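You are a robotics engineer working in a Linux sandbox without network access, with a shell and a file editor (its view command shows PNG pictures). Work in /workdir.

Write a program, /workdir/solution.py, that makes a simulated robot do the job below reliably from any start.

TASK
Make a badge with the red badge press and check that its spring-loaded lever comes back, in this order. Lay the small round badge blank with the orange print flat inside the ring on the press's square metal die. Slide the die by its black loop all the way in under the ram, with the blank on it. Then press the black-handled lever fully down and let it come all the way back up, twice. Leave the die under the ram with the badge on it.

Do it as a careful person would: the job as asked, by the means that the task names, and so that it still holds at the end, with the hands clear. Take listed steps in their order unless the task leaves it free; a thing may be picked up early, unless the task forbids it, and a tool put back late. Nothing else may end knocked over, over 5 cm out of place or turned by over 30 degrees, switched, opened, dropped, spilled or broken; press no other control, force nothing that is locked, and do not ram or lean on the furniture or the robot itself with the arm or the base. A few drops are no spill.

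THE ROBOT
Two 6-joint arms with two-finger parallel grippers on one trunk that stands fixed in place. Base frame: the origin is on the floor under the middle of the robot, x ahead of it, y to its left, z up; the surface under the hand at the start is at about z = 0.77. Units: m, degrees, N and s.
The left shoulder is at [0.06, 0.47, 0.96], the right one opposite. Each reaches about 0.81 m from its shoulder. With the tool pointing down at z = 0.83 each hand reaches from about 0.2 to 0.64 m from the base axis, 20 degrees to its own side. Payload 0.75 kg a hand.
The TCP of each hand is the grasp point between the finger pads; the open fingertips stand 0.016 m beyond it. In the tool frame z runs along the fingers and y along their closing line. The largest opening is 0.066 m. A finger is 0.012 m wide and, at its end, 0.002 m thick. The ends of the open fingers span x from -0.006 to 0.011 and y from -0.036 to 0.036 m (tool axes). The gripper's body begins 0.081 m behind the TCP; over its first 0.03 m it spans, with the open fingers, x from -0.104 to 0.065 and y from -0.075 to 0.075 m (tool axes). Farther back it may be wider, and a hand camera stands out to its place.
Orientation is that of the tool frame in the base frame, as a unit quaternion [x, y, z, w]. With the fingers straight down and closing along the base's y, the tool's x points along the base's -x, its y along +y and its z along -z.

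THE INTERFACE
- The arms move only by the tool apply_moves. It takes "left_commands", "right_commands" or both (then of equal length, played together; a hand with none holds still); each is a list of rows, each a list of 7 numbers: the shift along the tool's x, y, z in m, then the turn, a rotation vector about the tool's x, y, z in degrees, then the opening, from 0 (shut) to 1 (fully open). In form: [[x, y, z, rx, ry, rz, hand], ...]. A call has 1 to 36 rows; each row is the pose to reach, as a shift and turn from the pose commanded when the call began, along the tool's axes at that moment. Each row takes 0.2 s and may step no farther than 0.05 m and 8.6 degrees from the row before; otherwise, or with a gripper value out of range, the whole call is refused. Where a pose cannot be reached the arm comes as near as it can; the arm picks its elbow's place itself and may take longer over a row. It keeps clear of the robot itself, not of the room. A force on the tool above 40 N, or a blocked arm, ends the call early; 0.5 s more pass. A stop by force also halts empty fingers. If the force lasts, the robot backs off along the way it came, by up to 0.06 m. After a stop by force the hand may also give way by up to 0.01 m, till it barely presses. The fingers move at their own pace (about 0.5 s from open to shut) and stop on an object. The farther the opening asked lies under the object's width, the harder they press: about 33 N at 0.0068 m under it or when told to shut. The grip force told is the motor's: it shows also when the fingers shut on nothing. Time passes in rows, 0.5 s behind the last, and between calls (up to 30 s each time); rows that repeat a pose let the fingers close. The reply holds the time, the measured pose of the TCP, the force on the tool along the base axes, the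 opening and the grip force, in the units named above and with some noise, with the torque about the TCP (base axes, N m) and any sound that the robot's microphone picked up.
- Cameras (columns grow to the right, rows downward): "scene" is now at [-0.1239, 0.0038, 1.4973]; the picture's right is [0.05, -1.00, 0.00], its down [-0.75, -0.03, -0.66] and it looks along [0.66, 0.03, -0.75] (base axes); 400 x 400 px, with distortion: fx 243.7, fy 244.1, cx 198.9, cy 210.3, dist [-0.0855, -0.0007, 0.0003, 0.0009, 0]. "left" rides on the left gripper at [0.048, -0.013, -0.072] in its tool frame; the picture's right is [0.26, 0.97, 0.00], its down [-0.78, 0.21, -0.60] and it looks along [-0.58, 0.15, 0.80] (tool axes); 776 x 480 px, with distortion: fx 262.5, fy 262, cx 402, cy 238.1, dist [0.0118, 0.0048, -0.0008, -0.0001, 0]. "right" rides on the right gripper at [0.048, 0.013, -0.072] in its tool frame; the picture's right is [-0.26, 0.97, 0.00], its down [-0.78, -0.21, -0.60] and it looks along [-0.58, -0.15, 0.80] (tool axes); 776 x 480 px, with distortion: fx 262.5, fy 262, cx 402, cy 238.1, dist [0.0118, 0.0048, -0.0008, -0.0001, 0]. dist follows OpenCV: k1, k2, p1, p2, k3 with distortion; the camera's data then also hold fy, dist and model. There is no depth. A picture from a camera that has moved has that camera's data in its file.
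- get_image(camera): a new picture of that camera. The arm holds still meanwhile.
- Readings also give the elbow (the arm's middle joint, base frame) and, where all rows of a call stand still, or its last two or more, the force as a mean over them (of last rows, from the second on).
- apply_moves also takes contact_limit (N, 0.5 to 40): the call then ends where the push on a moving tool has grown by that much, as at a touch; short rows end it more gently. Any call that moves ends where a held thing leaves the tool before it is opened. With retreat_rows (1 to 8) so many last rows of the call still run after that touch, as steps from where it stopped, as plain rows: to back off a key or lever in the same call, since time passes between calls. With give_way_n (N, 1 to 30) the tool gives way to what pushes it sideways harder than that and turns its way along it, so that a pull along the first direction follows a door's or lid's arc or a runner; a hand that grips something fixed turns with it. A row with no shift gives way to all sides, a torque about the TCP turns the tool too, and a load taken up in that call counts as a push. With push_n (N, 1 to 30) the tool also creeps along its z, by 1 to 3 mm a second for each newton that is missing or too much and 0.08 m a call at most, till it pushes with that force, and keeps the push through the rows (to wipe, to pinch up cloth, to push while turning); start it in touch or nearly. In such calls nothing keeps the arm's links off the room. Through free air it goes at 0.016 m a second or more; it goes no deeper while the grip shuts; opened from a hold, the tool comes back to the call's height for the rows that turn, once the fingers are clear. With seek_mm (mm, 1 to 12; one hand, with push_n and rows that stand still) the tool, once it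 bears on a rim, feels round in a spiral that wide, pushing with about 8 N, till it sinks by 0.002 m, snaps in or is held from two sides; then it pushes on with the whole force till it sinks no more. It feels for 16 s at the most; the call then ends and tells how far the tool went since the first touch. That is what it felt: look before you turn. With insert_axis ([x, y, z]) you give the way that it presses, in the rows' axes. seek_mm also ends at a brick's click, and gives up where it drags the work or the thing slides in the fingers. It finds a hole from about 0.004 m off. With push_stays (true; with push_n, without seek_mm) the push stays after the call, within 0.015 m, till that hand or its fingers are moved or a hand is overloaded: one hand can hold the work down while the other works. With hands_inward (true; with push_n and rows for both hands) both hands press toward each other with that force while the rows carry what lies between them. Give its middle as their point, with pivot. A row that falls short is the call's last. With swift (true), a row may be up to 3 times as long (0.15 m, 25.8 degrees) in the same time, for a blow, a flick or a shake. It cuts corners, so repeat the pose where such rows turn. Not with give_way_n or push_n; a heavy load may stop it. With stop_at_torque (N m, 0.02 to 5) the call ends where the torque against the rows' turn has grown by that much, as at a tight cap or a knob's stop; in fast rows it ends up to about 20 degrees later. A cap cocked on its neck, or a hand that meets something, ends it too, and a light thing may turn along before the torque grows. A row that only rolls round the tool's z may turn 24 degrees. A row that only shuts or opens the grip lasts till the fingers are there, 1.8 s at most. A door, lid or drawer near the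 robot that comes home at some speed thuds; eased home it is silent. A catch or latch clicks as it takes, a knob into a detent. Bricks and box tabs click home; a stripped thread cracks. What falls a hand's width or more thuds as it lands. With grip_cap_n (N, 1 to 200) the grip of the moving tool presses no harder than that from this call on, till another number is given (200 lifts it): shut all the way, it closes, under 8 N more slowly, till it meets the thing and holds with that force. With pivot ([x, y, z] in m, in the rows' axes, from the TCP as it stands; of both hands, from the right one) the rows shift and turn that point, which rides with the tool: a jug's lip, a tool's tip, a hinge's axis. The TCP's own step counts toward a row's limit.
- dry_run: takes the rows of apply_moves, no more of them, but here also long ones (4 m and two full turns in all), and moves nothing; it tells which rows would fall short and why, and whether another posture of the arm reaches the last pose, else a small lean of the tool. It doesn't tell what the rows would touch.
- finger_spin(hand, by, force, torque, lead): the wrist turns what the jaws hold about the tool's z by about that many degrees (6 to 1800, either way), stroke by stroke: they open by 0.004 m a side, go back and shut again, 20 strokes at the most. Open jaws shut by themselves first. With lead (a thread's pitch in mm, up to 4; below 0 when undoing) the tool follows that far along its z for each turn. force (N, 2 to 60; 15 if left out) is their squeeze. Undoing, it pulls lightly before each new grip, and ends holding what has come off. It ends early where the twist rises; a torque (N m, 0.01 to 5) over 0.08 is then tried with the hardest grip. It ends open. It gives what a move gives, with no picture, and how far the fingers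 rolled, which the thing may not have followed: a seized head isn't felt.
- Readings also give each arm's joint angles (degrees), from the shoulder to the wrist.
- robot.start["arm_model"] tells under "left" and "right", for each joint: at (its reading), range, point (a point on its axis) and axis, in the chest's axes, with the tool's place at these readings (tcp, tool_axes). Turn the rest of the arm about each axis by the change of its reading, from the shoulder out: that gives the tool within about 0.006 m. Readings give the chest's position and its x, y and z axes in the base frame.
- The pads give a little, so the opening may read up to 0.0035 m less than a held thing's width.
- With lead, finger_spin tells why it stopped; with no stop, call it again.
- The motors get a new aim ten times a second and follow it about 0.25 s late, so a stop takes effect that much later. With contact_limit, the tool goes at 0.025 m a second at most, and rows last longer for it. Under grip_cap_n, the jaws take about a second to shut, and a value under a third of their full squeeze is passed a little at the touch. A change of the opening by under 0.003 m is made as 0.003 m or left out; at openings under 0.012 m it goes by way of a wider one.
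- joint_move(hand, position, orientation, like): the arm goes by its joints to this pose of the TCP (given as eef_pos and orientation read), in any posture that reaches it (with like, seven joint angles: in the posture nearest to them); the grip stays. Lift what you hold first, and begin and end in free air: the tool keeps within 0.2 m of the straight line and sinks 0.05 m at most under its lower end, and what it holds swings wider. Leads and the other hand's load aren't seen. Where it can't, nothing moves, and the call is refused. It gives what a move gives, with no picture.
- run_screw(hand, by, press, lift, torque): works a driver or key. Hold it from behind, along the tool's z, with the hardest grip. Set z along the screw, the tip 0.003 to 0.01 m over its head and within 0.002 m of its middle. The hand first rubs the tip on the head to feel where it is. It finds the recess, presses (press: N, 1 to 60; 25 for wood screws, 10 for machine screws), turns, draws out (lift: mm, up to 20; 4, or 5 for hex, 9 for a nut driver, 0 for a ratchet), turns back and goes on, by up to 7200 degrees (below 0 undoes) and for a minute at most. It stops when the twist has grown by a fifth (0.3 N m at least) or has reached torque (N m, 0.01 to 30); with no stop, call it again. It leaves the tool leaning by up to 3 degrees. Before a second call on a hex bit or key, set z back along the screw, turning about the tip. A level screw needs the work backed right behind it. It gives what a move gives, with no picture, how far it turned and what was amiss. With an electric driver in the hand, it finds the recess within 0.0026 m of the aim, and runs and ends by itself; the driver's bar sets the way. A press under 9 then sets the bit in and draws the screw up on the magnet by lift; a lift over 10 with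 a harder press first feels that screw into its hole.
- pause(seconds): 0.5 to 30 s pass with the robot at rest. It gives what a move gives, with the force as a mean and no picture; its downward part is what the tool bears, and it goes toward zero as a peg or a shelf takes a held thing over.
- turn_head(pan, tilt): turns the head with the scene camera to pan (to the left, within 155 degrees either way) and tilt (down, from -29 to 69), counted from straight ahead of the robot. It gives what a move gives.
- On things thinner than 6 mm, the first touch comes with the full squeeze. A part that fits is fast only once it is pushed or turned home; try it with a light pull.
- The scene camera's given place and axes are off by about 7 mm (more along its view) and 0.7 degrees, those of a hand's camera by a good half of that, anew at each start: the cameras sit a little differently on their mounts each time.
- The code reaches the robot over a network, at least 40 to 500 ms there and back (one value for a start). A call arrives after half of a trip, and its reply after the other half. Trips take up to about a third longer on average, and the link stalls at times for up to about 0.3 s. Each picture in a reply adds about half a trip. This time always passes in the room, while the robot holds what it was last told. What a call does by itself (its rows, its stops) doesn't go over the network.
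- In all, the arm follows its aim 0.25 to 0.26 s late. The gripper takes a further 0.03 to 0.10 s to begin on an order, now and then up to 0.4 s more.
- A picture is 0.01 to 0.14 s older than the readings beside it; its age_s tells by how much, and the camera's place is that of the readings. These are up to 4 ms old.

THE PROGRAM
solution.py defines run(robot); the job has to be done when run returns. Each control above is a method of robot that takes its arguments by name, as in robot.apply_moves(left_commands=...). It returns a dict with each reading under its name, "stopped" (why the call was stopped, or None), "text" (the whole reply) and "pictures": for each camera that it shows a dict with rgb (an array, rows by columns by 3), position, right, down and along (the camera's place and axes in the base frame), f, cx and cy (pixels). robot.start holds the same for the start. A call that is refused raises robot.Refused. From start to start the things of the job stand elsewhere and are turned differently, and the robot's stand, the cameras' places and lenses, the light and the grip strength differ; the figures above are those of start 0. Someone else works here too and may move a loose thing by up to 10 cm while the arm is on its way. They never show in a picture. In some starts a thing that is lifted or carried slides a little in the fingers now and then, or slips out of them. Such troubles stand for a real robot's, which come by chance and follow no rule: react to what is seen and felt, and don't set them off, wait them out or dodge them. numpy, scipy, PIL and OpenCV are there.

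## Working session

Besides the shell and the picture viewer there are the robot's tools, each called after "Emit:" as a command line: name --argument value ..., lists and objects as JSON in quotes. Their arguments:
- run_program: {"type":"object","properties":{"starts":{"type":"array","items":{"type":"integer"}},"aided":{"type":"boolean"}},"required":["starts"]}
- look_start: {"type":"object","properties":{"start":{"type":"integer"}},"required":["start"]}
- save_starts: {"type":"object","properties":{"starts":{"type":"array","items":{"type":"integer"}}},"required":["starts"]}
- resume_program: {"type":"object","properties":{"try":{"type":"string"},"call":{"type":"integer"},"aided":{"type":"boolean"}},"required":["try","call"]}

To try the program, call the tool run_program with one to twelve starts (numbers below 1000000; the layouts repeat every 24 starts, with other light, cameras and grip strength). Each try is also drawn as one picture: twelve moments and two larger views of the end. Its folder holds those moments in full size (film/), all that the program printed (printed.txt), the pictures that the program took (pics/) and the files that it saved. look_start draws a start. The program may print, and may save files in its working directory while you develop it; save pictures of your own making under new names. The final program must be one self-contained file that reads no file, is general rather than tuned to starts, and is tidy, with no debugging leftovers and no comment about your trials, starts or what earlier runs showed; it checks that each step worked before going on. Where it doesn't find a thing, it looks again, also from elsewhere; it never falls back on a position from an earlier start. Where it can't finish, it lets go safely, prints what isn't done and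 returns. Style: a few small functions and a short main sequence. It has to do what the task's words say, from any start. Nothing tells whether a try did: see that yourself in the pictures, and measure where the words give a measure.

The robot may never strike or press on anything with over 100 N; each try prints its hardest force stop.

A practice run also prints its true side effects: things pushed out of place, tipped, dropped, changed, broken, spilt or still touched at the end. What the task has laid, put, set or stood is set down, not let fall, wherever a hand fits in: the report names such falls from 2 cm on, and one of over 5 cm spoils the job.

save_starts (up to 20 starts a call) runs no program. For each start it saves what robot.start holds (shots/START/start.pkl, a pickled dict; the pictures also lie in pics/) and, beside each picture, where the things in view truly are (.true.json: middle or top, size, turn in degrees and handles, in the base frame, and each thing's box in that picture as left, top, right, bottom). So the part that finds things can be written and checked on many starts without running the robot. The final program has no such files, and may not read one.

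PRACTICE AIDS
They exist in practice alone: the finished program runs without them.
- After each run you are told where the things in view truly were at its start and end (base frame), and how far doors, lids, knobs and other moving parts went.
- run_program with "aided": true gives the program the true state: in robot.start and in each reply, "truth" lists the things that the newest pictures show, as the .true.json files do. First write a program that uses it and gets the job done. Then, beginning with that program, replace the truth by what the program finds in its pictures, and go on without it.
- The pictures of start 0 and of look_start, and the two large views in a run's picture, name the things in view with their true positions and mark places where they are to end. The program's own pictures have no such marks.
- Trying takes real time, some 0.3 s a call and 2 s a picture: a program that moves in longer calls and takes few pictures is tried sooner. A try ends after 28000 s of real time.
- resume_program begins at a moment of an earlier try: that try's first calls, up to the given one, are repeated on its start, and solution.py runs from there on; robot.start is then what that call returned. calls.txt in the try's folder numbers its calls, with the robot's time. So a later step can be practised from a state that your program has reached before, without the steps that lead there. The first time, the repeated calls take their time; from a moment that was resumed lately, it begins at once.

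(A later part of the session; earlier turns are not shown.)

```bash
cd /workdir; cat dev/main.py
```

```text
"""Makes a badge with the left hand: blank into the ring, die under the ram, lever down and up twice."""
import itertools
from contextlib import suppress

import cv2
import numpy as np
from numpy.linalg import inv, norm
from scipy.spatial.transform import Rotation

X, Y, Z = np.eye(3)
TABLE = 0.77
SHOULDER = np.array([0.06, 0.47, 0.96])
GAP = 0.066
TIP = np.array([0.003, 0.0, 0.016])  # the middle between the fingers' ends, from the TCP
HAND, REACH = 0.216, 0.55  # from the fingers' ends to the wrist, and from there to the shoulder without strain
LEAN = 40  # degrees of the fingers from straight down at which the hand's camera looks down

# The press in its own frame: origin on the table under the middle of the drawn-out die, x along the slide.
BASE = ((-0.0695, -0.0541, 0.0060), (0.1797, 0.0541, 0.020))
POSTS = [((0.1365, y, 0.045), (0.1755, y + 0.013, 0.100)) for y in (-0.0278, 0.0148)]
BOLTS = [(x, y, 0.0232) for x in (-0.058, 0.167) for y in (-0.0454, 0.0454)]
DIE_HALF, DIE_TOP, DIE_TRAVEL = 0.035, 0.036, 0.095
RING_FLOOR, RING_TOP = 0.038, 0.043
LOOP, LOOP_THICKNESS = np.array([-0.06, 0.0, 0.028]), 0.01
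PIVOT = np.array([0.155, 0.0, 0.110])
LEVER_UP = 57  # degrees above level; the ram meets the blank when the lever is level
HANDLE, HANDLE_RADIUS = (0.145, 0.22), 0.013
ASTRIDE = np.array([0.0, GAP / 2 - HANDLE_RADIUS, 0.03])  # from the handle's axis to the fingers' ends, tool axes
BLANK_RADIUS, PRINT_RADIUS, BLANK_HEIGHT = 0.019, 0.018, 0.007


class Trouble(Exception):
    """A step that could not be done."""


# Poses

def unit(v):
    return v / norm(v, axis=-1, keepdims=True)


def pose(position=(0, 0, 0), turn=(0, 0, 0)):
    """4x4 pose from a position and a rotation matrix or vector."""
    result = np.eye(4)
    result[:3, :3] = turn if np.ndim(turn) == 2 else Rotation.from_rotvec(turn).as_matrix()
    result[:3, 3] = position
    return result


def apply(frame, points):
    return np.asarray(points) @ frame[:3, :3].T + frame[:3, 3]


def turn_of(frame):
    return Rotation.from_matrix(frame[:3, :3]).as_rotvec()


def between(start, goal, step):
    """Evenly spaced poses that lead from start to goal."""
    shift, turn = goal[:3, 3] - start[:3, 3], turn_of(inv(start) @ goal)
    count = int(max(norm(shift) / step, norm(turn) / 0.1)) + 1
    return [pose(s * shift) @ start @ pose(turn=s * turn) for s in np.arange(1, count + 1) / count]


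def leaning(heading, lean, roll=180):
    """Hand axes with the fingers leaning from straight down toward a heading; at roll 180 the camera is on top."""
    return Rotation.from_euler("ZYZ", [heading, 180 - lean, roll], degrees=True).as_matrix()


def from_above(point, heading=0):
    """The leaning pose at a point, nearest to a heading that leaves the wrist in reach and with room to roll."""
    x, y, _ = point - SHOULDER
    outward, far, back = np.degrees(np.arctan2(y, x)), np.hypot(x, y), HAND * np.sin(np.radians(LEAN))
    most = np.degrees(np.arccos(np.clip((far ** 2 + back ** 2 - REACH ** 2) / (2 * far * back), -1, 1)))
    return pose(point, leaning(outward - max(min(outward - heading, most), 14), LEAN))


def at_loop(press, slid, above=0.0):
    """The pose that has the loop's front bar between the fingertips. The hand tips back as it nears the ram."""
    tipped = -np.radians(22) * slid / DIE_TRAVEL
    return press @ pose(LOOP + slid * X, tipped * Y) @ pose((0, -0.008, above + 0.003), leaning(-90, 38))


def lever_frame(press, angle):
    return press @ pose(PIVOT, np.radians(angle) * Y)


def at_handle(press, angle=LEVER_UP + 6):
    """The open fingers astride the handle. The upper one bears on it and rolls, so as not to drag the press."""
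    lean = np.interp(angle, (0, LEVER_UP), (65, 105))
    rolled = HANDLE_RADIUS * np.radians(lean - 90)
    return lever_frame(press, angle) @ pose(-0.2 * X, leaning(-82, lean, -90)) @ pose(ASTRIDE + rolled * Z)


def beside_handle(press):
    return at_handle(press) @ pose(-0.095 * Z)


def lookout(press, place=(0, 0.15, 0.19)):
    """A pose high over the table from which the hand's camera sees the press and the table left of it."""
    return from_above(apply(press, place))


def hover(press, place, height):
    """The pose from which the fingers' lower corners take the blank at a place: square to the press if near it."""
    x, y, z = apply(inv(press), place)
    square = np.degrees(turn_of(press)[2]) - 85 + 2500 * max(abs(y) - 0.078, 0)
    goal = from_above(place + height * Z, square if x > 0.04 or z < DIE_TOP else 0)
    return pose(0.004 * unit(goal[:3, 2] * (X + Y))) @ goal


# Outlines: rows of (point, direction along the edge, direction in which the image's value falls)

def line(start, end, outward, count):
    start, end = np.array(start, float), np.array(end, float)
    return [(start + (end - start) * s, unit(end - start), outward) for s in np.linspace(0.08, 0.92, count)]


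def circle(centre, radius, count, sign=1):
    spokes = [np.array([np.cos(a), np.sin(a), 0]) for a in np.arange(count) * 2 * np.pi / count]
    return [(centre + radius * s, np.cross(Z, s), sign * s) for s in spokes]


def box_outline(box, eye, counts):
    """The edges that bound a box as seen from the eye, with so many points on those along x, y and z."""
    rows = []
    for axis, *sides in itertools.product(range(3), (0, 1), (0, 1)):
        start, end, outward = np.array(box[0]), np.array(box[1]), np.zeros(3)
        for other, side in zip(np.delete(range(3), axis), sides):
            start[other] = end[other] = box[side][other]
            outward[other] = 2 * side - 1
        if np.sum(outward * (eye - start) > 0) == 1:
            rows += line(start, end, outward, counts[axis])
    return rows


def press_outline(eye):
    return (box_outline(BASE, eye, (36, 14, 0))
            + [row for post in POSTS for row in box_outline(post, eye, (0, 0, 8))]
            + [row for bolt in BOLTS for row in circle(bolt, 0.0045, 8, -1)])


def die_outline(slid=0.0):
    corners, middle = DIE_HALF * np.array([X + Y, Y - X, -X - Y, X - Y, X + Y]), slid * X + DIE_TOP * Z
    return [row for a, b in zip(corners, corners[1:]) for row in line(middle + a, middle + b, -a - b, 14)]


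def handle_outline(eye):
    across = unit(np.cross(X, eye))
    return [row for side in (across, -across)
            for row in line(*(HANDLE_RADIUS * side - r * X for r in HANDLE), side, 15)]


def finger_outline():
    """The edges of both open fingers' ends, in the tool's frame."""
    rows = []
    for side in (1, -1):
        near, far = (np.array([x, side * GAP / 2, TIP[2]]) for x in (0.0078, -0.0018))
        back = near + side * 0.0026 * Y
        rows += line(back, back + 0.025 * np.array([0.213, side * 0.401, -1]), X, 12)
        rows += line(near, far, Z, 8)
        rows += line(far, far + 0.04 * np.array([-0.351, side * 0.094, -1]), -X, 14)
    return rows


# Pictures

class View:
    """An undistorted picture with colours relative to the tabletop's, and its camera's place as read."""

    def __init__(self, picture):
        self.focal = np.array([picture["f"], picture.get("fy", picture["f"])])
        self.centre = np.array([picture["cx"], picture["cy"]])
        axes = np.column_stack([picture[axis] for axis in ("right", "down", "along")])
        self.place = pose(picture["position"], Rotation.from_matrix(axes).as_rotvec())
        lens = np.vstack([np.column_stack([np.diag(self.focal), self.centre]), Z])
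        rgb = cv2.undistort(np.ascontiguousarray(picture["rgb"]), lens, np.array(picture.get("dist", [0] * 5), float))
        rgb = cv2.GaussianBlur(rgb.astype(np.float32), (0, 0), 0.7)
        yellow = rgb[..., 1] - rgb[..., 2] / 2
        self.colour = rgb / np.median(rgb[yellow >= np.percentile(yellow, 85)], axis=0)
        r, g, b = np.moveaxis(self.colour, -1, 0)
        black = cv2.dilate(((r < 0.36) & (r - g < 0.06)).astype(np.uint8), np.ones((3, 3)))
        self.dark, self.red = 1 - r, np.where(black, np.nan, r - g)
        self.orange = np.minimum(r - g, g - b + 0.1) / (r + 0.1)

    def pixels(self, points):
        """Pixels of points given in the camera's frame."""
        return points[..., :2] / np.maximum(points[..., 2:], 1e-3) * self.focal + self.centre

    def project(self, frame, outline):
        """An outline's points in the camera's frame, their pixels and their normals in the picture."""
        points, along, outward = (np.array(column, float) for column in zip(*outline))
        pixels = self.pixels(apply(frame, points))
        normals = unit(self.pixels(apply(frame, points + 1e-4 * along)) - pixels)[:, ::-1] * (1, -1)
        outward = self.pixels(apply(frame, points + 1e-4 * outward)) - pixels
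        return apply(frame, points), pixels, normals * np.sign(np.sum(normals * outward, 1, keepdims=True))

    def plan(self, image, frame, low, high, step):
        """The image laid on a rectangle in a frame's x-y plane, and the places of its cells in that frame."""
        places = np.stack(np.meshgrid(*(np.arange(a, b, step) for a, b in zip(low, high)), [0], indexing="ij"), -1)[:, :, 0]
        return sample(image, self.pixels(apply(frame, places))), places


def sample(image, pixels):
    rows = pixels.reshape(-1, pixels.shape[-2], 2).astype(np.float32)
    values = cv2.remap(image, rows, None, cv2.INTER_LINEAR, borderValue=(np.nan,) * 3)
    return values.reshape(pixels.shape[:-1] + image.shape[2:])


def fall(image, inner, outer):
    """How much the image falls from some pixels to others; for a colour image, how much it changes."""
    change = np.nan_to_num(sample(image, inner) - sample(image, outer))
    return change if image.ndim == 2 else norm(change, axis=-1)


def contrast(image, pixels, normals):
    """How clearly the image falls across an outline: each point counts from -1 to 1."""
    return np.sum(np.clip(fall(image, pixels - 3 * normals, pixels + 3 * normals) / 0.2, -1, 1), axis=-1)


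def nearest_edges(image, pixels, normals, reach):
    """The steepest fall of the image along each normal, and how much to trust it."""
    steps = np.arange(-reach - 0.5, reach + 0.6, 0.5)
    falls = fall(image, *(pixels[:, None] + (steps[:, None] + d) * normals[:, None] for d in (-0.5, 0.5)))
    peak = falls.max(1)
    share = np.clip(falls - peak[:, None] / 2, 0, None) * (np.abs(steps - steps[falls.argmax(1), None]) < 2.5)
    return pixels + (share @ steps / (share.sum(1) + 1e-9))[:, None] * normals, np.clip((peak - 0.02) / 0.04, 0, 1)


def fit(view, image, outline, guess, spread, search, about=None):
    """Lays an outline on the image's edges. Gives its frame in the camera's, and how many points met an edge.

    spread: how far the guess may be off, as three shifts and three turns of the frame `about` (else its own).
    search: the same in pixels."""
    about = guess if about is None else about
    prior = np.diag(np.maximum(spread, 1e-5) ** -2.0)

    def moved(x):
        return about @ pose(x[:3], x[3:]) @ inv(about) @ guess

    def solve(x, points, targets, normals, weights):
        local, here = apply(inv(moved(x)), points), view.pixels(points)
        slopes = np.column_stack([np.sum((view.pixels(apply(moved(x + d), local)) - here) * normals, 1) / 1e-5
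                                  for d in 1e-5 * np.eye(6)])
        misses = np.sum((targets - here) * normals, 1)
        return x + np.linalg.solve(slopes.T * weights @ slopes + prior, slopes.T * weights @ misses - prior @ x)

    points, pixels, normals = view.project(guess, outline)
    shifts = np.array(list(itertools.product(range(-search, search + 1, 2), repeat=2)))
    targets = pixels + shifts[contrast(image, pixels + shifts[:, None], normals).argmax()]
    x = solve(np.zeros(6), points, targets, normals, 0.05 * np.isfinite(sample(view.dark if image.ndim == 3 else image, targets)))
    for reach in (8, 8, 6, 5, 4, 3, 2, 2, 2):
        points, pixels, normals = view.project(moved(x), outline)
        targets, trust = nearest_edges(image, pixels, normals, min(reach, search))
        misses = norm(targets - pixels, axis=1)
        x = solve(x, points, targets, normals, trust / (1 + (3 * misses / reach) ** 2) / reach)
    return moved(x), np.sum(trust * (misses < 1))


def clearest(view, image, outline, frames):
    """Which of the frames puts the outline best on the image."""
    return int(np.argmax([contrast(image, *view.project(frame, outline)[1:]) for frame in frames]))


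def spot_press(view):
    """The press's frame from afar, or None."""
    level = pose((TABLE + BASE[1][2]) * Z)
    red, places = view.plan(view.red, inv(view.place) @ level, (0, -0.6), (1.2, 0.6), 0.004)
    red = np.clip(np.nan_to_num(red) / 0.25, 0, 1)
    cells = np.stack(np.meshgrid(*[np.arange(-40, 41) * 0.004] * 2, indexing="ij"), -1)
    middle, found = np.mean(BASE, 0) * X + BASE[1][2] * Z, []
    for yaw, slid in itertools.product(np.radians(np.arange(-60, 61, 5)), (0, DIE_TRAVEL)):
        x, y = np.moveaxis(cells @ pose(turn=yaw * Z)[:2, :2] + middle[:2], -1, 0)
        base = (BASE[0][0] < x) & (x < BASE[1][0]) & (abs(y) < BASE[1][1])
        shape = base & (np.maximum(abs(x - slid - 0.01), abs(y)) > DIE_HALF)
        misses = cv2.matchTemplate(red, shape.astype(np.float32), cv2.TM_SQDIFF) / shape.sum()
        miss, _, (column, row), _ = cv2.minMaxLoc(misses)
        found.append((miss, slid, level @ pose(places[row + 40, column + 40], yaw * Z) @ pose(-middle)))
    _, slid, press = min(found, key=lambda item: item[0])
    guess = inv(view.place) @ press
    outline = press_outline(inv(guess)[:3, 3]) + die_outline(slid)
    press, count = fit(view, view.red, outline, guess, (0.01, 0.01, 0, 0, 0, 0.1), 2)
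    return view.place @ press if count > 65 else None


def spot_rim(view, level):
    """Where a round rim of the blank's size shows in a level frame, whichever face is up, or None."""
    step = 0.002
    colour, places = view.plan(view.colour, level, (-0.15, -0.06), (0.32, 0.44), step)
    slopes, lit = np.stack(np.gradient(colour, axis=(0, 1)), -1), colour[..., 0] > 0.4

    def at(image, offset):
        return np.roll(image, -np.rint(offset[:2] / step).astype(int), (0, 1))

    edges = []
    for point, along, outward in circle(np.zeros(3), BLANK_RADIUS, 24):
        edge = np.nan_to_num(norm(slopes @ outward[:2], axis=-1) - 2 * norm(slopes @ along[:2], axis=-1))
        edges.append(at(np.clip(edge / 0.03, 0, 1), point) * at(lit, 1.4 * point))
    shares = np.mean(edges, axis=0)
    return places.reshape(-1, 3)[shares.argmax()] if shares.max() > 0.62 else None


# The arm

class Chain:
    """The arm's kinematics."""
    JOINTS = [0, 1, 3, 4, 5, 6]

    def __init__(self, start):
        model, chest = start["arm_model"]["left"], np.array(start["chest position"])
        self.rest = np.radians(model["at"])[self.JOINTS]
        self.points = np.array(model["point"])[self.JOINTS] + chest
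        self.axes = unit(np.array(model["axis"])[self.JOINTS])
        self.tool = pose(model["tcp"] + chest, Rotation.from_matrix(np.transpose(model["tool_axes"])).as_rotvec())
< truncated lines 316-411 >
...5):
        for _ in range(6):
            if norm(goal[:3, 3] - self.tips[:3, 3]) > within:
                self.move(goal, step=0.01)

    def rise(self, height):
        """Goes straight up, if need be, to that height over the table."""
        if self.tips[2, 3] < TABLE + height - 0.005:
            self.move(pose((TABLE + height - self.tips[2, 3]) * Z) @ self.tips, step=0.01, learn=False)

    def swing(self, goal):
        """Goes by the joints through free air, into the posture with the elbow up and the camera on top."""
        tool = self.as_read(goal)
        self.aim = self.chain.inverse(tool, np.radians((45, 25, 75, 10, 45, 160)))
        reply = self.robot.joint_move(hand="left", position=tool[:3, 3].tolist(),
                                      orientation=Rotation.from_matrix(tool[:3, :3]).as_quat().tolist(),
                                      like=np.insert(np.degrees(self.aim), 2, 0).tolist())
        self.note(reply)
        if reply["stopped"]:
            self.aim = self.angles

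    def grip(self, gap, **options):
        self.opening = gap / GAP
        self.send([self.aim] * (2 if gap else 4), **options)

    def look(self):
        return take_view(self.robot, "left")

    def calibrate(self, view):
        """Finds how the camera sits on the hand, from the open fingers in its picture. False if they don't show."""
        given = inv(view.place) @ self.read @ pose(-TIP)
        fits = [fit(view, view.dark, finger_outline(), pose(depth * Z) @ given,
                    (0.005, 0.005, 0.008, 0.004, 0.004, 0.004), 36, np.eye(4)) for depth in (-0.008, 0, 0.008)]
        tool, count = max(fits, key=lambda item: item[1])
        self.mount = inv(tool @ pose(TIP))
        return count > 50


# Finding things

def take_view(robot, camera):
    return View(robot.get_image(camera=camera)["pictures"][camera])


def far_views(robot):
    """Pictures from each camera, then from the head turned other ways."""
    for camera in ("scene", "left", "right"):
        yield take_view(robot, camera)
    for pan in (30, -30, 0):
        robot.turn_head(pan=pan, tilt=50)
        yield take_view(robot, "scene")


def find_press(robot):
    for press in map(spot_press, far_views(robot)):
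        if press is not None:
            return press
    raise Trouble("the press was not found")


def sight(arm, press, view, least=55):
    """Corrects the hand's pose by the press in its picture. False if the press doesn't show well enough."""
    guess = inv(arm.camera) @ press
    outline = press_outline(inv(guess)[:3, 3])
    fits = [fit(view, view.red, outline, pose(0.008 * way) @ guess, (0.02,) * 3 + (0.04,) * 3, 50, np.eye(4))
            for way in (0 * X, X, -X, Y, -Y, Z, -Z)]
    most = max(count for _, count in fits)
    found, count = next(item for item in fits if item[1] > most - 3)
    if count >= least:
        arm.correct(press @ inv(found))
    return count >= least


def see_die(arm, press, view):
    """Where the die is, as its shift in the press's frame."""
    if sight(arm, press, view, least=24):
        seen = inv(arm.camera) @ press
        frames = [seen @ pose(slid * X) for slid in np.linspace(0, DIE_TRAVEL, 50)]
        guess = frames[clearest(view, view.red, die_outline(), frames)]
        found, count = fit(view, view.red, die_outline(), guess, (0.005, 0.002, 0.001, 0, 0, 0), 6)
        if count >= 14:
            return (inv(seen) @ found)[:3, 3]
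    raise Trouble("the die was not seen")


def see_disc(arm, view, image, radius, guesses, search):
    """The middle of a level disc near one of the guesses, or None, and whether it bears the orange print."""
    best, most = None, 15
    for guess in guesses:
        found, count = fit(view, image, circle(np.zeros(3), radius, 40), inv(arm.camera) @ pose(guess),
                           (0.05, 0.05, 0.02, 0, 0, 0), search)
        if count > most and abs((arm.camera @ found)[2, 3] - guess[2]) < 0.02:
            best, most = found, count
    if best is None:
        return None, False
    inside = sample(view.orange, view.project(best, circle(np.zeros(3), 0.7 * radius, 20))[1])
    return (arm.camera @ best)[:3, 3], np.mean(inside > 0.15) > 0.3


def look_for_blank(arm, press):
    """The middle of the blank's top, or None, and whether its print is up. It may lie on the table or the press."""
    view = arm.look()
    sight(arm, press, view)
    levels = [press @ pose((height + BLANK_HEIGHT) * Z) for height in (0, BASE[1][2], RING_FLOOR)]
    rims = [spot_rim(view, inv(arm.camera) @ level) for level in levels]
    guesses = [apply(level, rim) for level, rim in zip(levels, rims) if rim is not None]
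    blank, print_up = see_disc(arm, view, view.orange, PRINT_RADIUS, guesses, 8)
    return (blank, True) if print_up else see_disc(arm, view, view.colour, BLANK_RADIUS, guesses, 4)


def find_blank(arm, press):
    """Looks from several places over the table and the press, and then closely at what shows from there."""
    arm.grip(GAP)
    for place in (0, 0.15, 0.19), (0, 0.29, 0.19), (-0.02, 0.04, 0.11), (0.1, 0.2, 0.15), (-0.08, 0.22, 0.15):
        arm.move(lookout(press, place))
        blank, _ = look_for_blank(arm, press)
        if blank is not None:
            arm.move(hover(press, blank, 0.07))
            blank, _ = look_for_blank(arm, press)
        if blank is not None:
            return blank
    raise Trouble("the blank was not found")


def ring_offset(arm, press):
    """How far the die is slid in, and how far the blank's print is from where it lies when flat in the ring."""
    view = arm.look()
    die = see_die(arm, press, view)
    home = apply(press, die + (RING_FLOOR + BLANK_HEIGHT) * Z)
    blank, print_up = see_disc(arm, view, view.orange, PRINT_RADIUS, [home, home + 0.012 * Z], 40)
    if not print_up:
        raise Trouble("the blank's print was not seen at the die")
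    return die[0], blank - home


def lies_in_ring(arm, press):
    arm.move(from_above(apply(press, (0, 0, 0.08))))
    _, offset = ring_offset(arm, press)
    return norm(offset[:2]) < 0.0035 and abs(offset[2]) < 0.006


def is_loaded(arm, press):
    """Looks under the ram from the side: is the die all the way in? The blank has to be in its ring."""
    arm.move(press @ pose((0.05, 0.07, 0.10), leaning(-70, 38)))
    slid, offset = ring_offset(arm, press)
    if norm(offset[:2]) > 0.006:
        raise Trouble("the blank has left the ring")
    return slid > DIE_TRAVEL - 0.003


def see_lever(arm, press):
    """The lever's angle, seen from beside its handle."""
    arm.grip(GAP)
    arm.move(beside_handle(press), beside_handle(press) @ pose(0.07 * X))
    view = arm.look()
    sight(arm, press, view)
    angles = np.arange(0, LEVER_UP + 10, 0.5)
    frames = [inv(arm.camera) @ lever_frame(press, angle) for angle in angles]
    outline = handle_outline(apply(inv(lever_frame(press, LEVER_UP)), arm.camera[:3, 3]))
    return angles[clearest(view, view.dark, outline, frames)]


def hand_angle(arm, press):
    """The angle at which the upper finger holds the lever."""
    x, _, z = apply(inv(press) @ arm.tips, -ASTRIDE) - PIVOT
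    return np.degrees(np.arctan2(z, -x))


# The steps

def get_ready(arm):
    """Finds the press, and learns from the hand's pictures where the hand and its camera truly are."""
    press = find_press(arm.robot)
    arm.swing(lookout(press))
    arm.grip(GAP)
    for place in (0, 0.15, 0.19), (0.04, 0.13, 0.13), (-0.02, 0.1, 0.14):
        arm.move(lookout(press, place))
        view = arm.look()
        if arm.calibrate(view) and sight(arm, press, view):
            return press
    raise Trouble("the hand's camera did not show the fingers and the press")


def pick_up(arm, press, blank):
    """Closes in on the blank, looking again at each stop, and takes it by its rim. Tells whether its print is up."""
    arm.grip(0.056)
    for _ in range(6):
        arm.settle(hover(press, blank, 0.018), 0.002)
        before, (blank, print_up) = blank, look_for_blank(arm, press)
        if blank is None:
            raise Trouble("the blank is no longer where it was")
        if norm((hover(press, blank, 0) - arm.tips)[:2, 3]) < 0.005:
            break
        if norm(blank - before) > 0.02:
            arm.rise(blank[2] - TABLE + 0.07)
            arm.move(hover(press, blank, 0.07))
    depth = TABLE + RING_TOP + 0.007 - blank[2] if blank[2] > TABLE + DIE_TOP else -0.003
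    arm.settle(hover(press, blank, 0.015))
    arm.move(hover(press, blank, depth), step=0.006, learn=False)
    arm.grip(0, grip_cap_n=15)
    if not arm.holds_blank:
        raise Trouble("the fingers missed the blank")
    return print_up


def carry(arm, press, x, y):
    """Takes the held blank to a place left of the press, just high enough to clear what it lay on."""
    here = apply(inv(press), arm.tips[:3, 3]) + 0.014 * Z
    arm.rise(here[2])
    arm.move(*(from_above(apply(press, (a, b, here[2]))) for a, b in ((here[0], max(here[1], 0.11)), (x, y))))


def turn_over(arm, press):
    """Rolls the hand over low above the table, so that the blank leans past upright, and lets it tip onto its back."""
    def rolled(height, lean, roll):
        return press @ pose((0.06, 0.2, height), leaning(-70, lean, roll))

    carry(arm, press, 0.06, 0.2)
    arm.move(rolled(0.04, LEAN, 180), rolled(0.04, LEAN, 270), rolled(0.04, 55, 360), rolled(0.042, 73, 360))
    arm.grip(0.056)
    arm.move(rolled(0.09, 55, 360), rolled(0.11, LEAN, 270), rolled(0.13, LEAN, 180))


def set_in_ring(arm, press):
    """Lifts the blank over the die, lines it up with the ring and lets go just over the ring's floor."""
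    if norm(apply(inv(press), arm.tips[:3, 3])[:2]) > DIE_HALF:
        carry(arm, press, 0, 0.11)
    arm.rise(0.063)
    arm.move(from_above(apply(press, (0, 0, 0.063))))
    release = TABLE + RING_TOP + 0.007
    for _ in range(12):
        _, offset = ring_offset(arm, press)
        height, off = arm.tips[2, 3] - release, norm(offset[:2])
        if height < 0.004 and off < 0.002:
            return arm.grip(0.05)
        goal = from_above(np.r_[(arm.tips[:3, 3] - offset)[:2], release])
        if 0.004 < height < 0.014 and off < 0.002:
            arm.move(goal, step=0.004, learn=False)
        else:
            arm.settle(pose(0.009 * Z) @ goal, 0.001)
    raise Trouble("the blank could not be lined up with the ring")


def lay_blank(arm, press):
    blank = find_blank(arm, press)
    if norm(apply(inv(press), blank)[:2]) < 0.01 and lies_in_ring(arm, press):
        return
    if not pick_up(arm, press, blank):
        turn_over(arm, press)
        raise Trouble("the blank had to be turned over first")
    set_in_ring(arm, press)
    arm.rise(0.08)
    if not lies_in_ring(arm, press):
        raise Trouble("the blank is not flat in the ring")


def take_loop(arm, press):
    """Grips the loop, and tells how far in the die is."""
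    arm.grip(0.026)
    arm.move(at_loop(press, 0, 0.06))
    slid = see_die(arm, press, arm.look())[0]
    arm.move(at_loop(press, slid, 0.02))
    slid = see_die(arm, press, arm.look())[0]
    arm.settle(at_loop(press, slid, 0.016), 0.002)
    arm.move(at_loop(press, slid), step=0.006, learn=False)
    arm.grip(0, grip_cap_n=10)
    if abs(arm.gap - LOOP_THICKNESS) > 0.003:
        raise Trouble("the fingers do not hold the loop")
    return slid


def slide_die(arm, press):
    """Slides the die by its loop: a short way, to see that it moves and not the press, then against its stop."""
    slid = take_loop(arm, press)
    if slid < DIE_TRAVEL - 0.03:
        arm.move(at_loop(press, slid + 0.02), step=0.006, learn=False)
        if see_die(arm, press, arm.look())[0] < slid + 0.008:
            raise Trouble("the die did not follow the hand")
    with suppress(Trouble):  # meeting the stop may end the move
        arm.move(at_loop(press, DIE_TRAVEL + 0.006), step=0.006, learn=False)
    slid = apply(inv(press), arm.tips[:3, 3])[0] - LOOP[0]
    arm.grip(0.026)
    arm.move(at_loop(press, slid, 0.03), at_loop(press, min(slid, 0.03), 0.06), step=0.01)
    if not is_loaded(arm, press):
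        raise Trouble("the die is not all the way in")


def work_lever(arm, press):
    """Presses the handle down until it goes no farther, then eases it up on its spring."""
    def arc(start, end):
        arm.follow([at_handle(press, angle) for angle in np.linspace(start, end, int(abs(end - start) / 2) + 1)[1:]])
        return hand_angle(arm, press)

    arm.move(beside_handle(press), at_handle(press))
    reached = [arc(LEVER_UP + 6, 2)]
    with suppress(Trouble):  # meeting the blank may end the move
        for aim in range(2, -26, -2):
            reached.append(arc(aim, aim - 2))
            if len(reached) > 2 and reached[-3] - reached[-1] < 1.5:
                break
    with suppress(Trouble):
        arc(hand_angle(arm, press) - 4, LEVER_UP + 6)
    if min(reached) > 6:
        raise Trouble("the lever did not go fully down")


def check_lever(arm, press, rest):
    if see_lever(arm, press) < rest - 3:
        raise Trouble("the lever did not come all the way back up")


def finish(arm, press):
    if not is_loaded(arm, press):
        slide_die(arm, press)
    arm.move(lookout(press))


def let_go(arm, press):
    """Puts a held blank back on the table, opens the fingers and takes the hand clear of the press."""
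    if arm.holds_blank:
        with suppress(Trouble):
            carry(arm, press, 0, 0.12)
            arm.move(from_above(apply(press, (0, 0.12, 0.007))), step=0.01, learn=False)
    with suppress(Trouble):
        arm.grip(min(arm.gap + 0.018, GAP))
        arm.move(arm.tips @ pose(-0.08 * Z), lookout(press), learn=False)


def attempt(step, arm, press, *more):
    """Does a step. After a trouble it lets go, looks for the press again and begins that step again, a few times."""
    for left in range(6, -1, -1):
        try:
            return step(arm, press, *more)
        except Trouble as trouble:
            print(f"{step.__name__}: {trouble}")
            let_go(arm, press)
            if not left:
                raise
            if not sight(arm, press, arm.look()):
                press[:] = get_ready(arm)


def run(robot):
    to_do = ["lay the blank in the ring", "slide the die in", "work the lever once", "work it a second time",
             "check the die and take the hand away"]
    try:
        arm = Arm(robot)
        press = get_ready(arm)
        attempt(lay_blank, arm, press)
        to_do.pop(0)
        attempt(slide_die, arm, press)
        to_do.pop(0)
        rest = attempt(see_lever, arm, press)
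        for _ in range(2):
            attempt(work_lever, arm, press)
            attempt(check_lever, arm, press, rest)
            to_do.pop(0)
        attempt(finish, arm, press)
        print("Done: the badge is on the die under the ram, and the lever came back up twice.")
    except (Trouble, robot.Refused) as trouble:
        print(f"Gave up, as {trouble}. Not done: {'; '.join(to_do)}.")
```

```bash
cd /workdir; cat dev/dbg.py; cat dev/show.sh; cat dev/lm.py; ls runs | tail -20
```

```text
# ---- development wrapper ----
import pickle, functools
np.set_printoptions(precision=1, suppress=True, linewidth=220)
import builtins
_OUT = open('debug.txt', 'w')
def print(*a):
    builtins.print(*a, file=_OUT, flush=True)
    if not str(a[0]).startswith((' ', '=')): builtins.print(*a)
LOG = []; ST = dict(reply=None, press=None, arm=None)
def tr():
    T = (ST['reply'] or {}).get('truth')
    if not T or not [t for t in T if 'top' in t]: return ''
    die = np.array([t for t in T if 'top' in t][0]['top'])
    slid = [t for t in T if t.get('moves') == 'slides'][0]['now']
    lev = [t['now'] for t in T if t.get('moves') == 'turns']
    b = [t for t in T if t['name'] == 'badge blank']
    top = [t for t in T if 'top' in t][0]; turn = top['yaw'] + 90
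    return f"TRUE die {die[:2] * 1000} {turn} slid {slid*1000:.1f} lever {lev and lev[0]} blank {b and (np.array(b[0]['centre']) - die + [slid, 0, DIE_TOP]) * 1000} tilt {b and b[0]['tilt']}"
def loc(p):
    return None if p is None else (apply(inv(ST['press']), p) * 1000 if ST['press'] is not None else p * 1000)
_note = Arm.note
def note(self, reply):
    ST['reply'] = reply; ST['arm'] = self; _note(self, reply)
    print(f"   t {reply['time_s']:.0f} tips {loc(self.tips[:3, 3])} gap {self.gap*1000:.1f} F {np.array(reply['left_ft_force']).round()} {tr()}", reply.get('stopped') or '')
Arm.note = note
_fit = fit; CNT = []
def fit(*a, **k):
    r = _fit(*a, **k); CNT.append(round(r[1])); return r
def take_view(robot, camera):
    r = robot.get_image(camera=camera); arm = ST['arm']
    LOG.append(('look', dict(camera=camera, picture=r['pictures'][camera], truth=r.get('truth'), read=arm.read, tips=arm.tips, mount=arm.mount, gap=arm.gap, press=ST['press'])))
    print(f' look #{len(LOG)-1} {camera}')
    return View(r['pictures'][camera])
def wrap(name, fmt):
    f = globals()[name]
    @functools.wraps(f)
    def g(*a, **k):
        n = len(CNT); old = ST['arm'].tips
        if fmt is None: print('==', name)
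        r = f(*a, **k)
        if fmt is not None: print(' ', name, CNT[n:], fmt(r, old))
        return r
    globals()[name] = g
def _p(r, old):
    if r is not None: ST['press'] = r
    return None if r is None else (r[:3, 3] * 1000, np.degrees(turn_of(r)))
wrap('spot_press', _p)
wrap('see_disc', lambda r, o: (loc(r[0]), bool(r[1])))
wrap('look_for_blank', lambda r, o: (loc(r[0]), bool(r[1])))
wrap('sight', lambda r, o: f"{r} jump {(ST['arm'].tips - o)[:3, 3] * 1000} tips {loc(ST['arm'].tips[:3, 3])} turn {np.degrees(turn_of(ST['arm'].turn_error))}")
wrap('see_die', lambda r, o: r * 1000)
wrap('ring_offset', lambda r, o: r[1] * 1000)
wrap('see_lever', lambda r, o: r)
wrap('hand_angle', lambda r, o: round(r, 1))
for n in ('pick_up', 'set_in_ring', 'find_blank', 'slide_die', 'work_lever', 'is_loaded', 'let_go', 'lies_in_ring', 'turn_over', 'get_ready'): wrap(n, None)
_cal = Arm.calibrate
def cal(self, view):
    n = len(CNT); r = _cal(self, view); print('  calibrate', CNT[n:], self.mount[:3, 3] * 1000); return r
Arm.calibrate = cal
_run = run
def run(robot):
    try: _run(robot)
    finally: pickle.dump(LOG, open('log.pkl', 'wb'))
#!/bin/bash
sed -e 's/F \[[^]]*\]//' -e 's/TRUE die \[[^]]*\] [-0-9.]* slid/T/' -e 's/lever -0.0//' runs/$1/debug.txt | cut -c1-${2:-140}
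# lm.py out cols run:idx ...   montage of logged looks
import sys,pickle,cv2,numpy as np
out,cols=sys.argv[1],int(sys.argv[2]); ims=[]; C={}
for a in sys.argv[3:]:
    r,ids=a.split(':')
    L=C.setdefault(r,pickle.load(open(f'runs/{r}/log.pkl','rb')))
    for i in map(int,ids.split(',')):
        im=L[i][1]['picture']['rgb'][...,::-1].copy()
        if im.shape[1]==776: im=im[::-1,::-1].copy()
        else: im=np.pad(cv2.resize(im,(480,480)),((0,0),(0,296),(0,0)))
        cv2.putText(im,f'{r} #{i}',(5,20),0,0.6,(0,255,255),2); ims.append(im)
while len(ims)%cols: ims.append(ims[0]*0)
m=np.vstack([np.hstack(ims[i:i+cols]) for i in range(0,len(ims),cols)])
cv2.imwrite(out,cv2.resize(m,None,fx=0.75,fy=0.75,interpolation=cv2.INTER_AREA))
015_start13
015_start14
015_start4
015_start5
015_start6
015_start9
016_start14
016_start4
016_start5
016_start6
017_start0
017_start11
017_start15
017_start17
017_start18
017_start19
017_start20
017_start21
017_start23
017_start8
```

```bash
cd /workdir; sed -n 312,415p dev/main.py
```

```text
        self.points = np.array(model["point"])[self.JOINTS] + chest
        self.axes = unit(np.array(model["axis"])[self.JOINTS])
        self.tool = pose(model["tcp"] + chest, Rotation.from_matrix(np.transpose(model["tool_axes"])).as_rotvec())

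    def forward(self, angles):
        """The tool's pose, and how it changes with each joint."""
        frame, joints = np.eye(4), []
        for point, axis, angle in zip(self.points, self.axes, angles - self.rest):
            joints.append((apply(frame, point), frame[:3, :3] @ axis))
            frame = frame @ pose(point, axis * angle) @ pose(-point)
        frame = frame @ self.tool
        return frame, np.column_stack([np.r_[np.cross(axis, frame[:3, 3] - point), axis] for point, axis in joints])

    def inverse(self, goal, angles):
        """The joint angles for a pose that lie nearest to the given ones."""
        for _ in range(50):
            frame, slopes = self.forward(angles)
            miss = np.r_[goal[:3, 3] - frame[:3, 3], turn_of(goal @ inv(frame))]
            if np.abs(miss).max() < 1e-6:
                return angles
            step = np.linalg.solve(slopes.T @ slopes + 1e-6 * np.eye(6), slopes.T @ miss)
            angles = angles + step * min(1, 0.3 / np.abs(step).max())
        raise Trouble("a place is out of reach")


class Arm:
    """Takes the left fingertips to true poses, allowing for joint friction and for what the readings get wrong."""

    def __init__(self, robot):
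        self.robot, self.chain = robot, Chain(robot.start)
        # How far each joint has to be aimed ahead of its goal, while its angle falls and while it rises.
        self.lead = np.radians([[-0.2, -2.2, -0.55, -0.25, -0.4, -0.2], [0.2, -0.35, 0.0, 0.1, 0.25, 0.25]])
        self.turn_error, self.shift_error = np.eye(4), np.zeros(3)
        self.opening, self.mount = 1.0, None
        self.note(robot.start)
        self.aim = self.angles

    def note(self, reply):
        tool = pose(reply["left_eef_pos"], Rotation.from_quat(reply["left_orientation"]).as_rotvec())
        self.read = tool @ pose(TIP)
        self.angles = self.chain.inverse(tool, np.radians(reply["left_joint angles"])[Chain.JOINTS])
        self.gap = reply["left_finger_gap"]

    @property
    def holds_blank(self):
        return self.opening == 0 and abs(self.gap - 2 * BLANK_RADIUS) < 0.005

    @property
    def tips(self):
        """The true pose of the middle between the fingers' ends."""
        return pose(self.read[:3, 3] + self.shift_error, (self.turn_error @ self.read)[:3, :3])

    @property
    def camera(self):
        return self.tips @ self.mount

    def correct(self, camera):
        """Takes in where the hand's camera truly is."""
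        tips = camera @ inv(self.mount)
        self.turn_error = pose(turn=tips[:3, :3] @ self.read[:3, :3].T)
        self.shift_error = tips[:3, 3] - self.read[:3, 3]

    def as_read(self, tips):
        """The TCP's reading when the fingertips are truly at that pose."""
        return pose(tips[:3, 3] - self.shift_error, (inv(self.turn_error) @ tips)[:3, :3]) @ pose(-TIP)

    def send(self, aims, **options):
        """Plays joint aims as rows, with more rows between those that lie far apart."""
        aims = [aim for a, b in zip([self.aim] + aims, aims)
                for aim in np.linspace(a, b, int(np.abs(b - a) @ (17, 17, 12, 7.5, 7.5, 7.5)) + 2)[1:]]
        for part in (aims[start:start + 36] for start in range(0, len(aims), 36)):
            before = inv(self.chain.forward(self.aim)[0])
            steps = [before @ self.chain.forward(aim)[0] for aim in part]
            rows = [np.r_[step[:3, 3], np.degrees(turn_of(step)), self.opening].tolist() for step in steps]
            reply = self.robot.apply_moves(left_commands=rows, **options)
            self.note(reply)
            self.aim = self.angles if reply["stopped"] else part[-1]
            if reply["stopped"]:
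                raise Trouble(f"the arm was stopped ({reply['stopped']})")

    def follow(self, path, learn=False):
        """Goes along close poses. What is left of the way at the end of a free move teaches the joints' lead."""
        aims, first, angles, turned = [self.aim], self.angles, self.angles, self.angles
        rising, joints, least = np.zeros(6, int), range(6), np.radians(0.08)
        for tips in path:
            angles = self.chain.inverse(self.as_read(tips), angles)
            going = np.abs(angles - turned) > least
            rising, turned = np.where(going, angles > turned, rising), np.where(going, angles, turned)
            aims.append(np.where(going, angles + self.lead[rising, joints], aims[-1]))
        self.send(aims[1:])
        if learn:
            left = np.clip((angles - self.angles) / 2, -0.005, 0.005)
            self.lead[rising, joints] += left * (np.abs(angles - first) > least)

    def move(self, *goals, step=0.02, learn=True):
        """Goes through poses in straight lines."""
        self.follow([tips for leg in zip((self.tips,) + goals, goals) for tips in between(*leg, step)], learn)

    def settle(self, goal, within=0.0015):
        for _ in range(6):
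            if norm(goal[:3, 3] - self.tips[:3, 3]) > within:
                self.move(goal, step=0.01)

    def rise(self, height):
```

```bash
cd /workdir; dev/show.sh 017_start21 170 | grep -v '^   t' | tail -45
```

```text
  hand_angle [] 8.5
  hand_angle [] 6.7
  hand_angle [] 4.3
  hand_angle [] 2.6
  hand_angle [] 2.2
  hand_angle [] 2.0
  hand_angle [] 2.0
  hand_angle [] 63.2
 look #19 left
  sight [74, 74, 75, 74, 74, 75, 75] True jump [-0.5 -1.7 -1.3] tips [ -3.6  42.2 340.8] turn [-2.7  0.3 -0.9]
  see_lever [74, 74, 75, 74, 74, 75, 75] 59.5
== work_lever
  hand_angle [] 8.8
  hand_angle [] 6.9
  hand_angle [] 4.7
  hand_angle [] 2.8
  hand_angle [] 2.1
  hand_angle [] 1.8
  hand_angle [] 1.8
  hand_angle [] 63.1
 look #20 left
  sight [78, 78, 77, 78, 78, 77, 78] True jump [ 1.  -0.4  0.4] tips [ -0.9  43.7 341.8] turn [-2.8  0.3 -0.8]
  see_lever [78, 78, 77, 78, 78, 77, 78] 59.5
== is_loaded
 look #21 left
  sight [42, 38, 43, 38, 43, 40, 43] True jump [-35.7  10.3   7.7] tips [ 15.6  80.2 109.3] turn [-3.7  3.1 -0.8]
  see_die [42, 38, 43, 38, 43, 40, 43, 14] [ 6.7 -0.2  0. ]
  see_disc [10, 11] (None, False)
finish: the blank's print was not seen at the die
== let_go
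 look #22 left
  sight [41, 40, 42, 42, 40, 39, 42] False jump [0. 0. 0.] tips [ -1.5 149.2 189.9] turn [-3.7  3.1 -0.8]
== get_ready
 look #23 scene
  spot_press [179] (array([473.8,  20. , 770. ]), array([ 0. ,  0. , -0.2]))
 look #24 left
  calibrate [68, 68, 68] [ 43.8 -10.4 -84.5]
  sight [41, 42, 41, 41, 40, 41, 43] False jump [0. 0. 0.] tips [  2.3 149.3 192.4] turn [-3.7  3.1 -0.8]
 look #25 left
  calibrate [68, 68, 68] [ 43.9 -10.7 -84.4]
  sight [24, 24, 25, 24, 24, 31, 24] False jump [0. 0. 0.] tips [ 37.7 130.3 126.2] turn [-3.7  3.1 -0.8]
 look #26 left
  calibrate [68, 68, 68] [ 43.9 -10.7 -84.4]
  sight [23, 24, 29, 24, 32, 24, 36] False jump [0. 0. 0.] tips [-19.8  99.6 140. ] turn [-3.7  3.1 -0.8]
Gave up, as the hand's camera did not show the fingers and the press. Not done: check the die and take the hand away.
```

```bash
cd /workdir; dev/show.sh 017_start17 170 | grep -n -B25 -A22 'die was not seen'
```

```text
68-== lies_in_ring
69-   t 57 tips [ 0.9  0.8 76.9] gap 49.5  T 0.0  blank [-1. -1. 41.] tilt 0 
70- look #9 left
71-  sight [64, 66, 65, 65, 66, 65, 27] True jump [ 0.1  1.6 -0.3] tips [ 1.1  2.4 76.6] turn [ 1.6 -1.3 -2.6]
72-  see_die [64, 66, 65, 65, 66, 65, 27, 33] [-0.2  0.2  0.5]
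73-  see_disc [33, 20] (array([-0.4, -1.8, 46. ]), True)
74-  ring_offset [64, 66, 65, 65, 66, 65, 27, 33, 33, 20] [-0.2 -2.   0.6]
75-== slide_die
76-   t 59 tips [ 0.9  3.6 76.5] gap 25.7  T 0.0  blank [-1. -1. 41.] tilt 0 
77-   t 62 tips [-59.8  -8.2  89.6] gap 25.7  T 0.0  blank [-1. -1. 41.] tilt 0 
78- look #10 left
79-  sight [53, 53, 54, 53, 53, 54, 53] True jump [-0.6  4.  -2.1] tips [-60.4  -4.2  87.5] turn [ 1.5 -1.2 -2.6]
80-  see_die [53, 53, 54, 53, 53, 54, 53, 22] [ 1.1  0.2 -0. ]
81-   t 64 tips [-58.4 -10.   54.5] gap 25.7  T 0.0  blank [-1. -1. 41.] tilt 0 
82- look #11 left
83-  sight [40, 41, 40, 40, 42, 41, 41] True jump [-0.9 -1.3  0.3] tips [-59.2 -11.3  54.8] turn [ 1.5 -1.1 -2.8]
84-  see_die [40, 41, 40, 40, 42, 41, 41, 21] [0.9 0.1 0.2]
85-   t 66 tips [-61.3  -7.9  45.6] gap 25.7  T 0.0  blank [-1. -1. 41.] tilt 0 
86-   t 66 tips [-60.5  -6.8  44.7] gap 25.7  T 0.0  blank [-1. -1. 41.] tilt 0 
87-   t 67 tips [-59.6  -7.1  45.7] gap 25.7  T 0.0  blank [-1. -1. 41.] tilt 0 
88-   t 69 tips [-60.3  -6.7  30.3] gap 25.7  T 0.0  blank [-1. -1. 41.] tilt 0 
89-   t 71 tips [-60.8  -6.1  28.7] gap 10.2  T 0.7  blank [-0.3 -1.  42. ] tilt 0 
90-   t 73 tips [-41.   -5.2  28.7] gap 10.2  T 20.6  blank [19.6 -1.  42. ] tilt 0 
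91- look #12 left
92-  sight [28, 28, 28, 28, 27, 23, 17] True jump [-0.3 -0.9  0.7] tips [-41.3  -6.1  29.4] turn [ 1.  -1.2 -2.8]
93:slide_die: the die was not seen
94-== let_go
95-   t 74 tips [-39.2  -6.9  30.4] gap 28.1  T 21.0  blank [20. -1. 41.] tilt 0 
96-   t 82 tips [ -1.2 150.4 191.9] gap 28.1  T 21.0  blank [20. -1. 41.] tilt 0 
97- look #13 left
98-  sight [84, 85, 86, 85, 86, 85, 84] True jump [5.  1.7 1.7] tips [  3.8 152.1 193.7] turn [ 2.1 -0.9 -2.2]
99-== slide_die
100-   t 83 tips [  4.1 152.5 195. ] gap 25.1  T 21.0  blank [20. -1. 41.] tilt 0 
101-   t 91 tips [-60.   -7.3  91.2] gap 25.1  T 21.0  blank [20. -1. 41.] tilt 0 
102- look #14 left
103-  sight [59, 59, 59, 59, 59, 59, 59] True jump [-3.6 -0.2 -2.2] tips [-63.6  -7.6  88.9] turn [ 1.8 -1.  -2.7]
104-  see_die [59, 59, 59, 59, 59, 59, 59, 22] [22.2  0.   0.1]
105-   t 93 tips [-39.6  -8.6  53. ] gap 25.1  T 21.0  blank [20. -1. 41.] tilt 0 
106- look #15 left
107-  sight [51, 51, 51, 51, 51, 51, 51] True jump [-1.1 -1.8  0.5] tips [-40.6 -10.4  53.5] turn [ 1.6 -1.2 -2.6]
108-  see_die [51, 51, 51, 51, 51, 51, 51, 22] [21.9  0.1  0.5]
109-   t 94 tips [-39.7  -7.5  45.4] gap 25.1  T 21.0  blank [20. -1. 41.] tilt 0 
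110-   t 96 tips [-38.4  -8.9  30.2] gap 25.1  T 21.0  blank [20. -1. 41.] tilt 0 
111-   t 98 tips [-37.5  -9.   30. ] gap 9.9  T 23.8  blank [21.8 -1.  42. ] tilt 0 
112-   t 100 tips [-18.6  -8.2  30. ] gap 9.9  T 42.7  blank [40.7 -1.  42. ] tilt 0 
113- look #16 left
114-  sight [37, 38, 38, 38, 37, 37, 37] True jump [-0.1 -1.5  0.4] tips [-18.7  -9.6  30.4] turn [ 2. -1. -3.]
115-  see_die [37, 38, 38, 38, 37, 37, 37, 24] [43.5  0.2  1.2]
```

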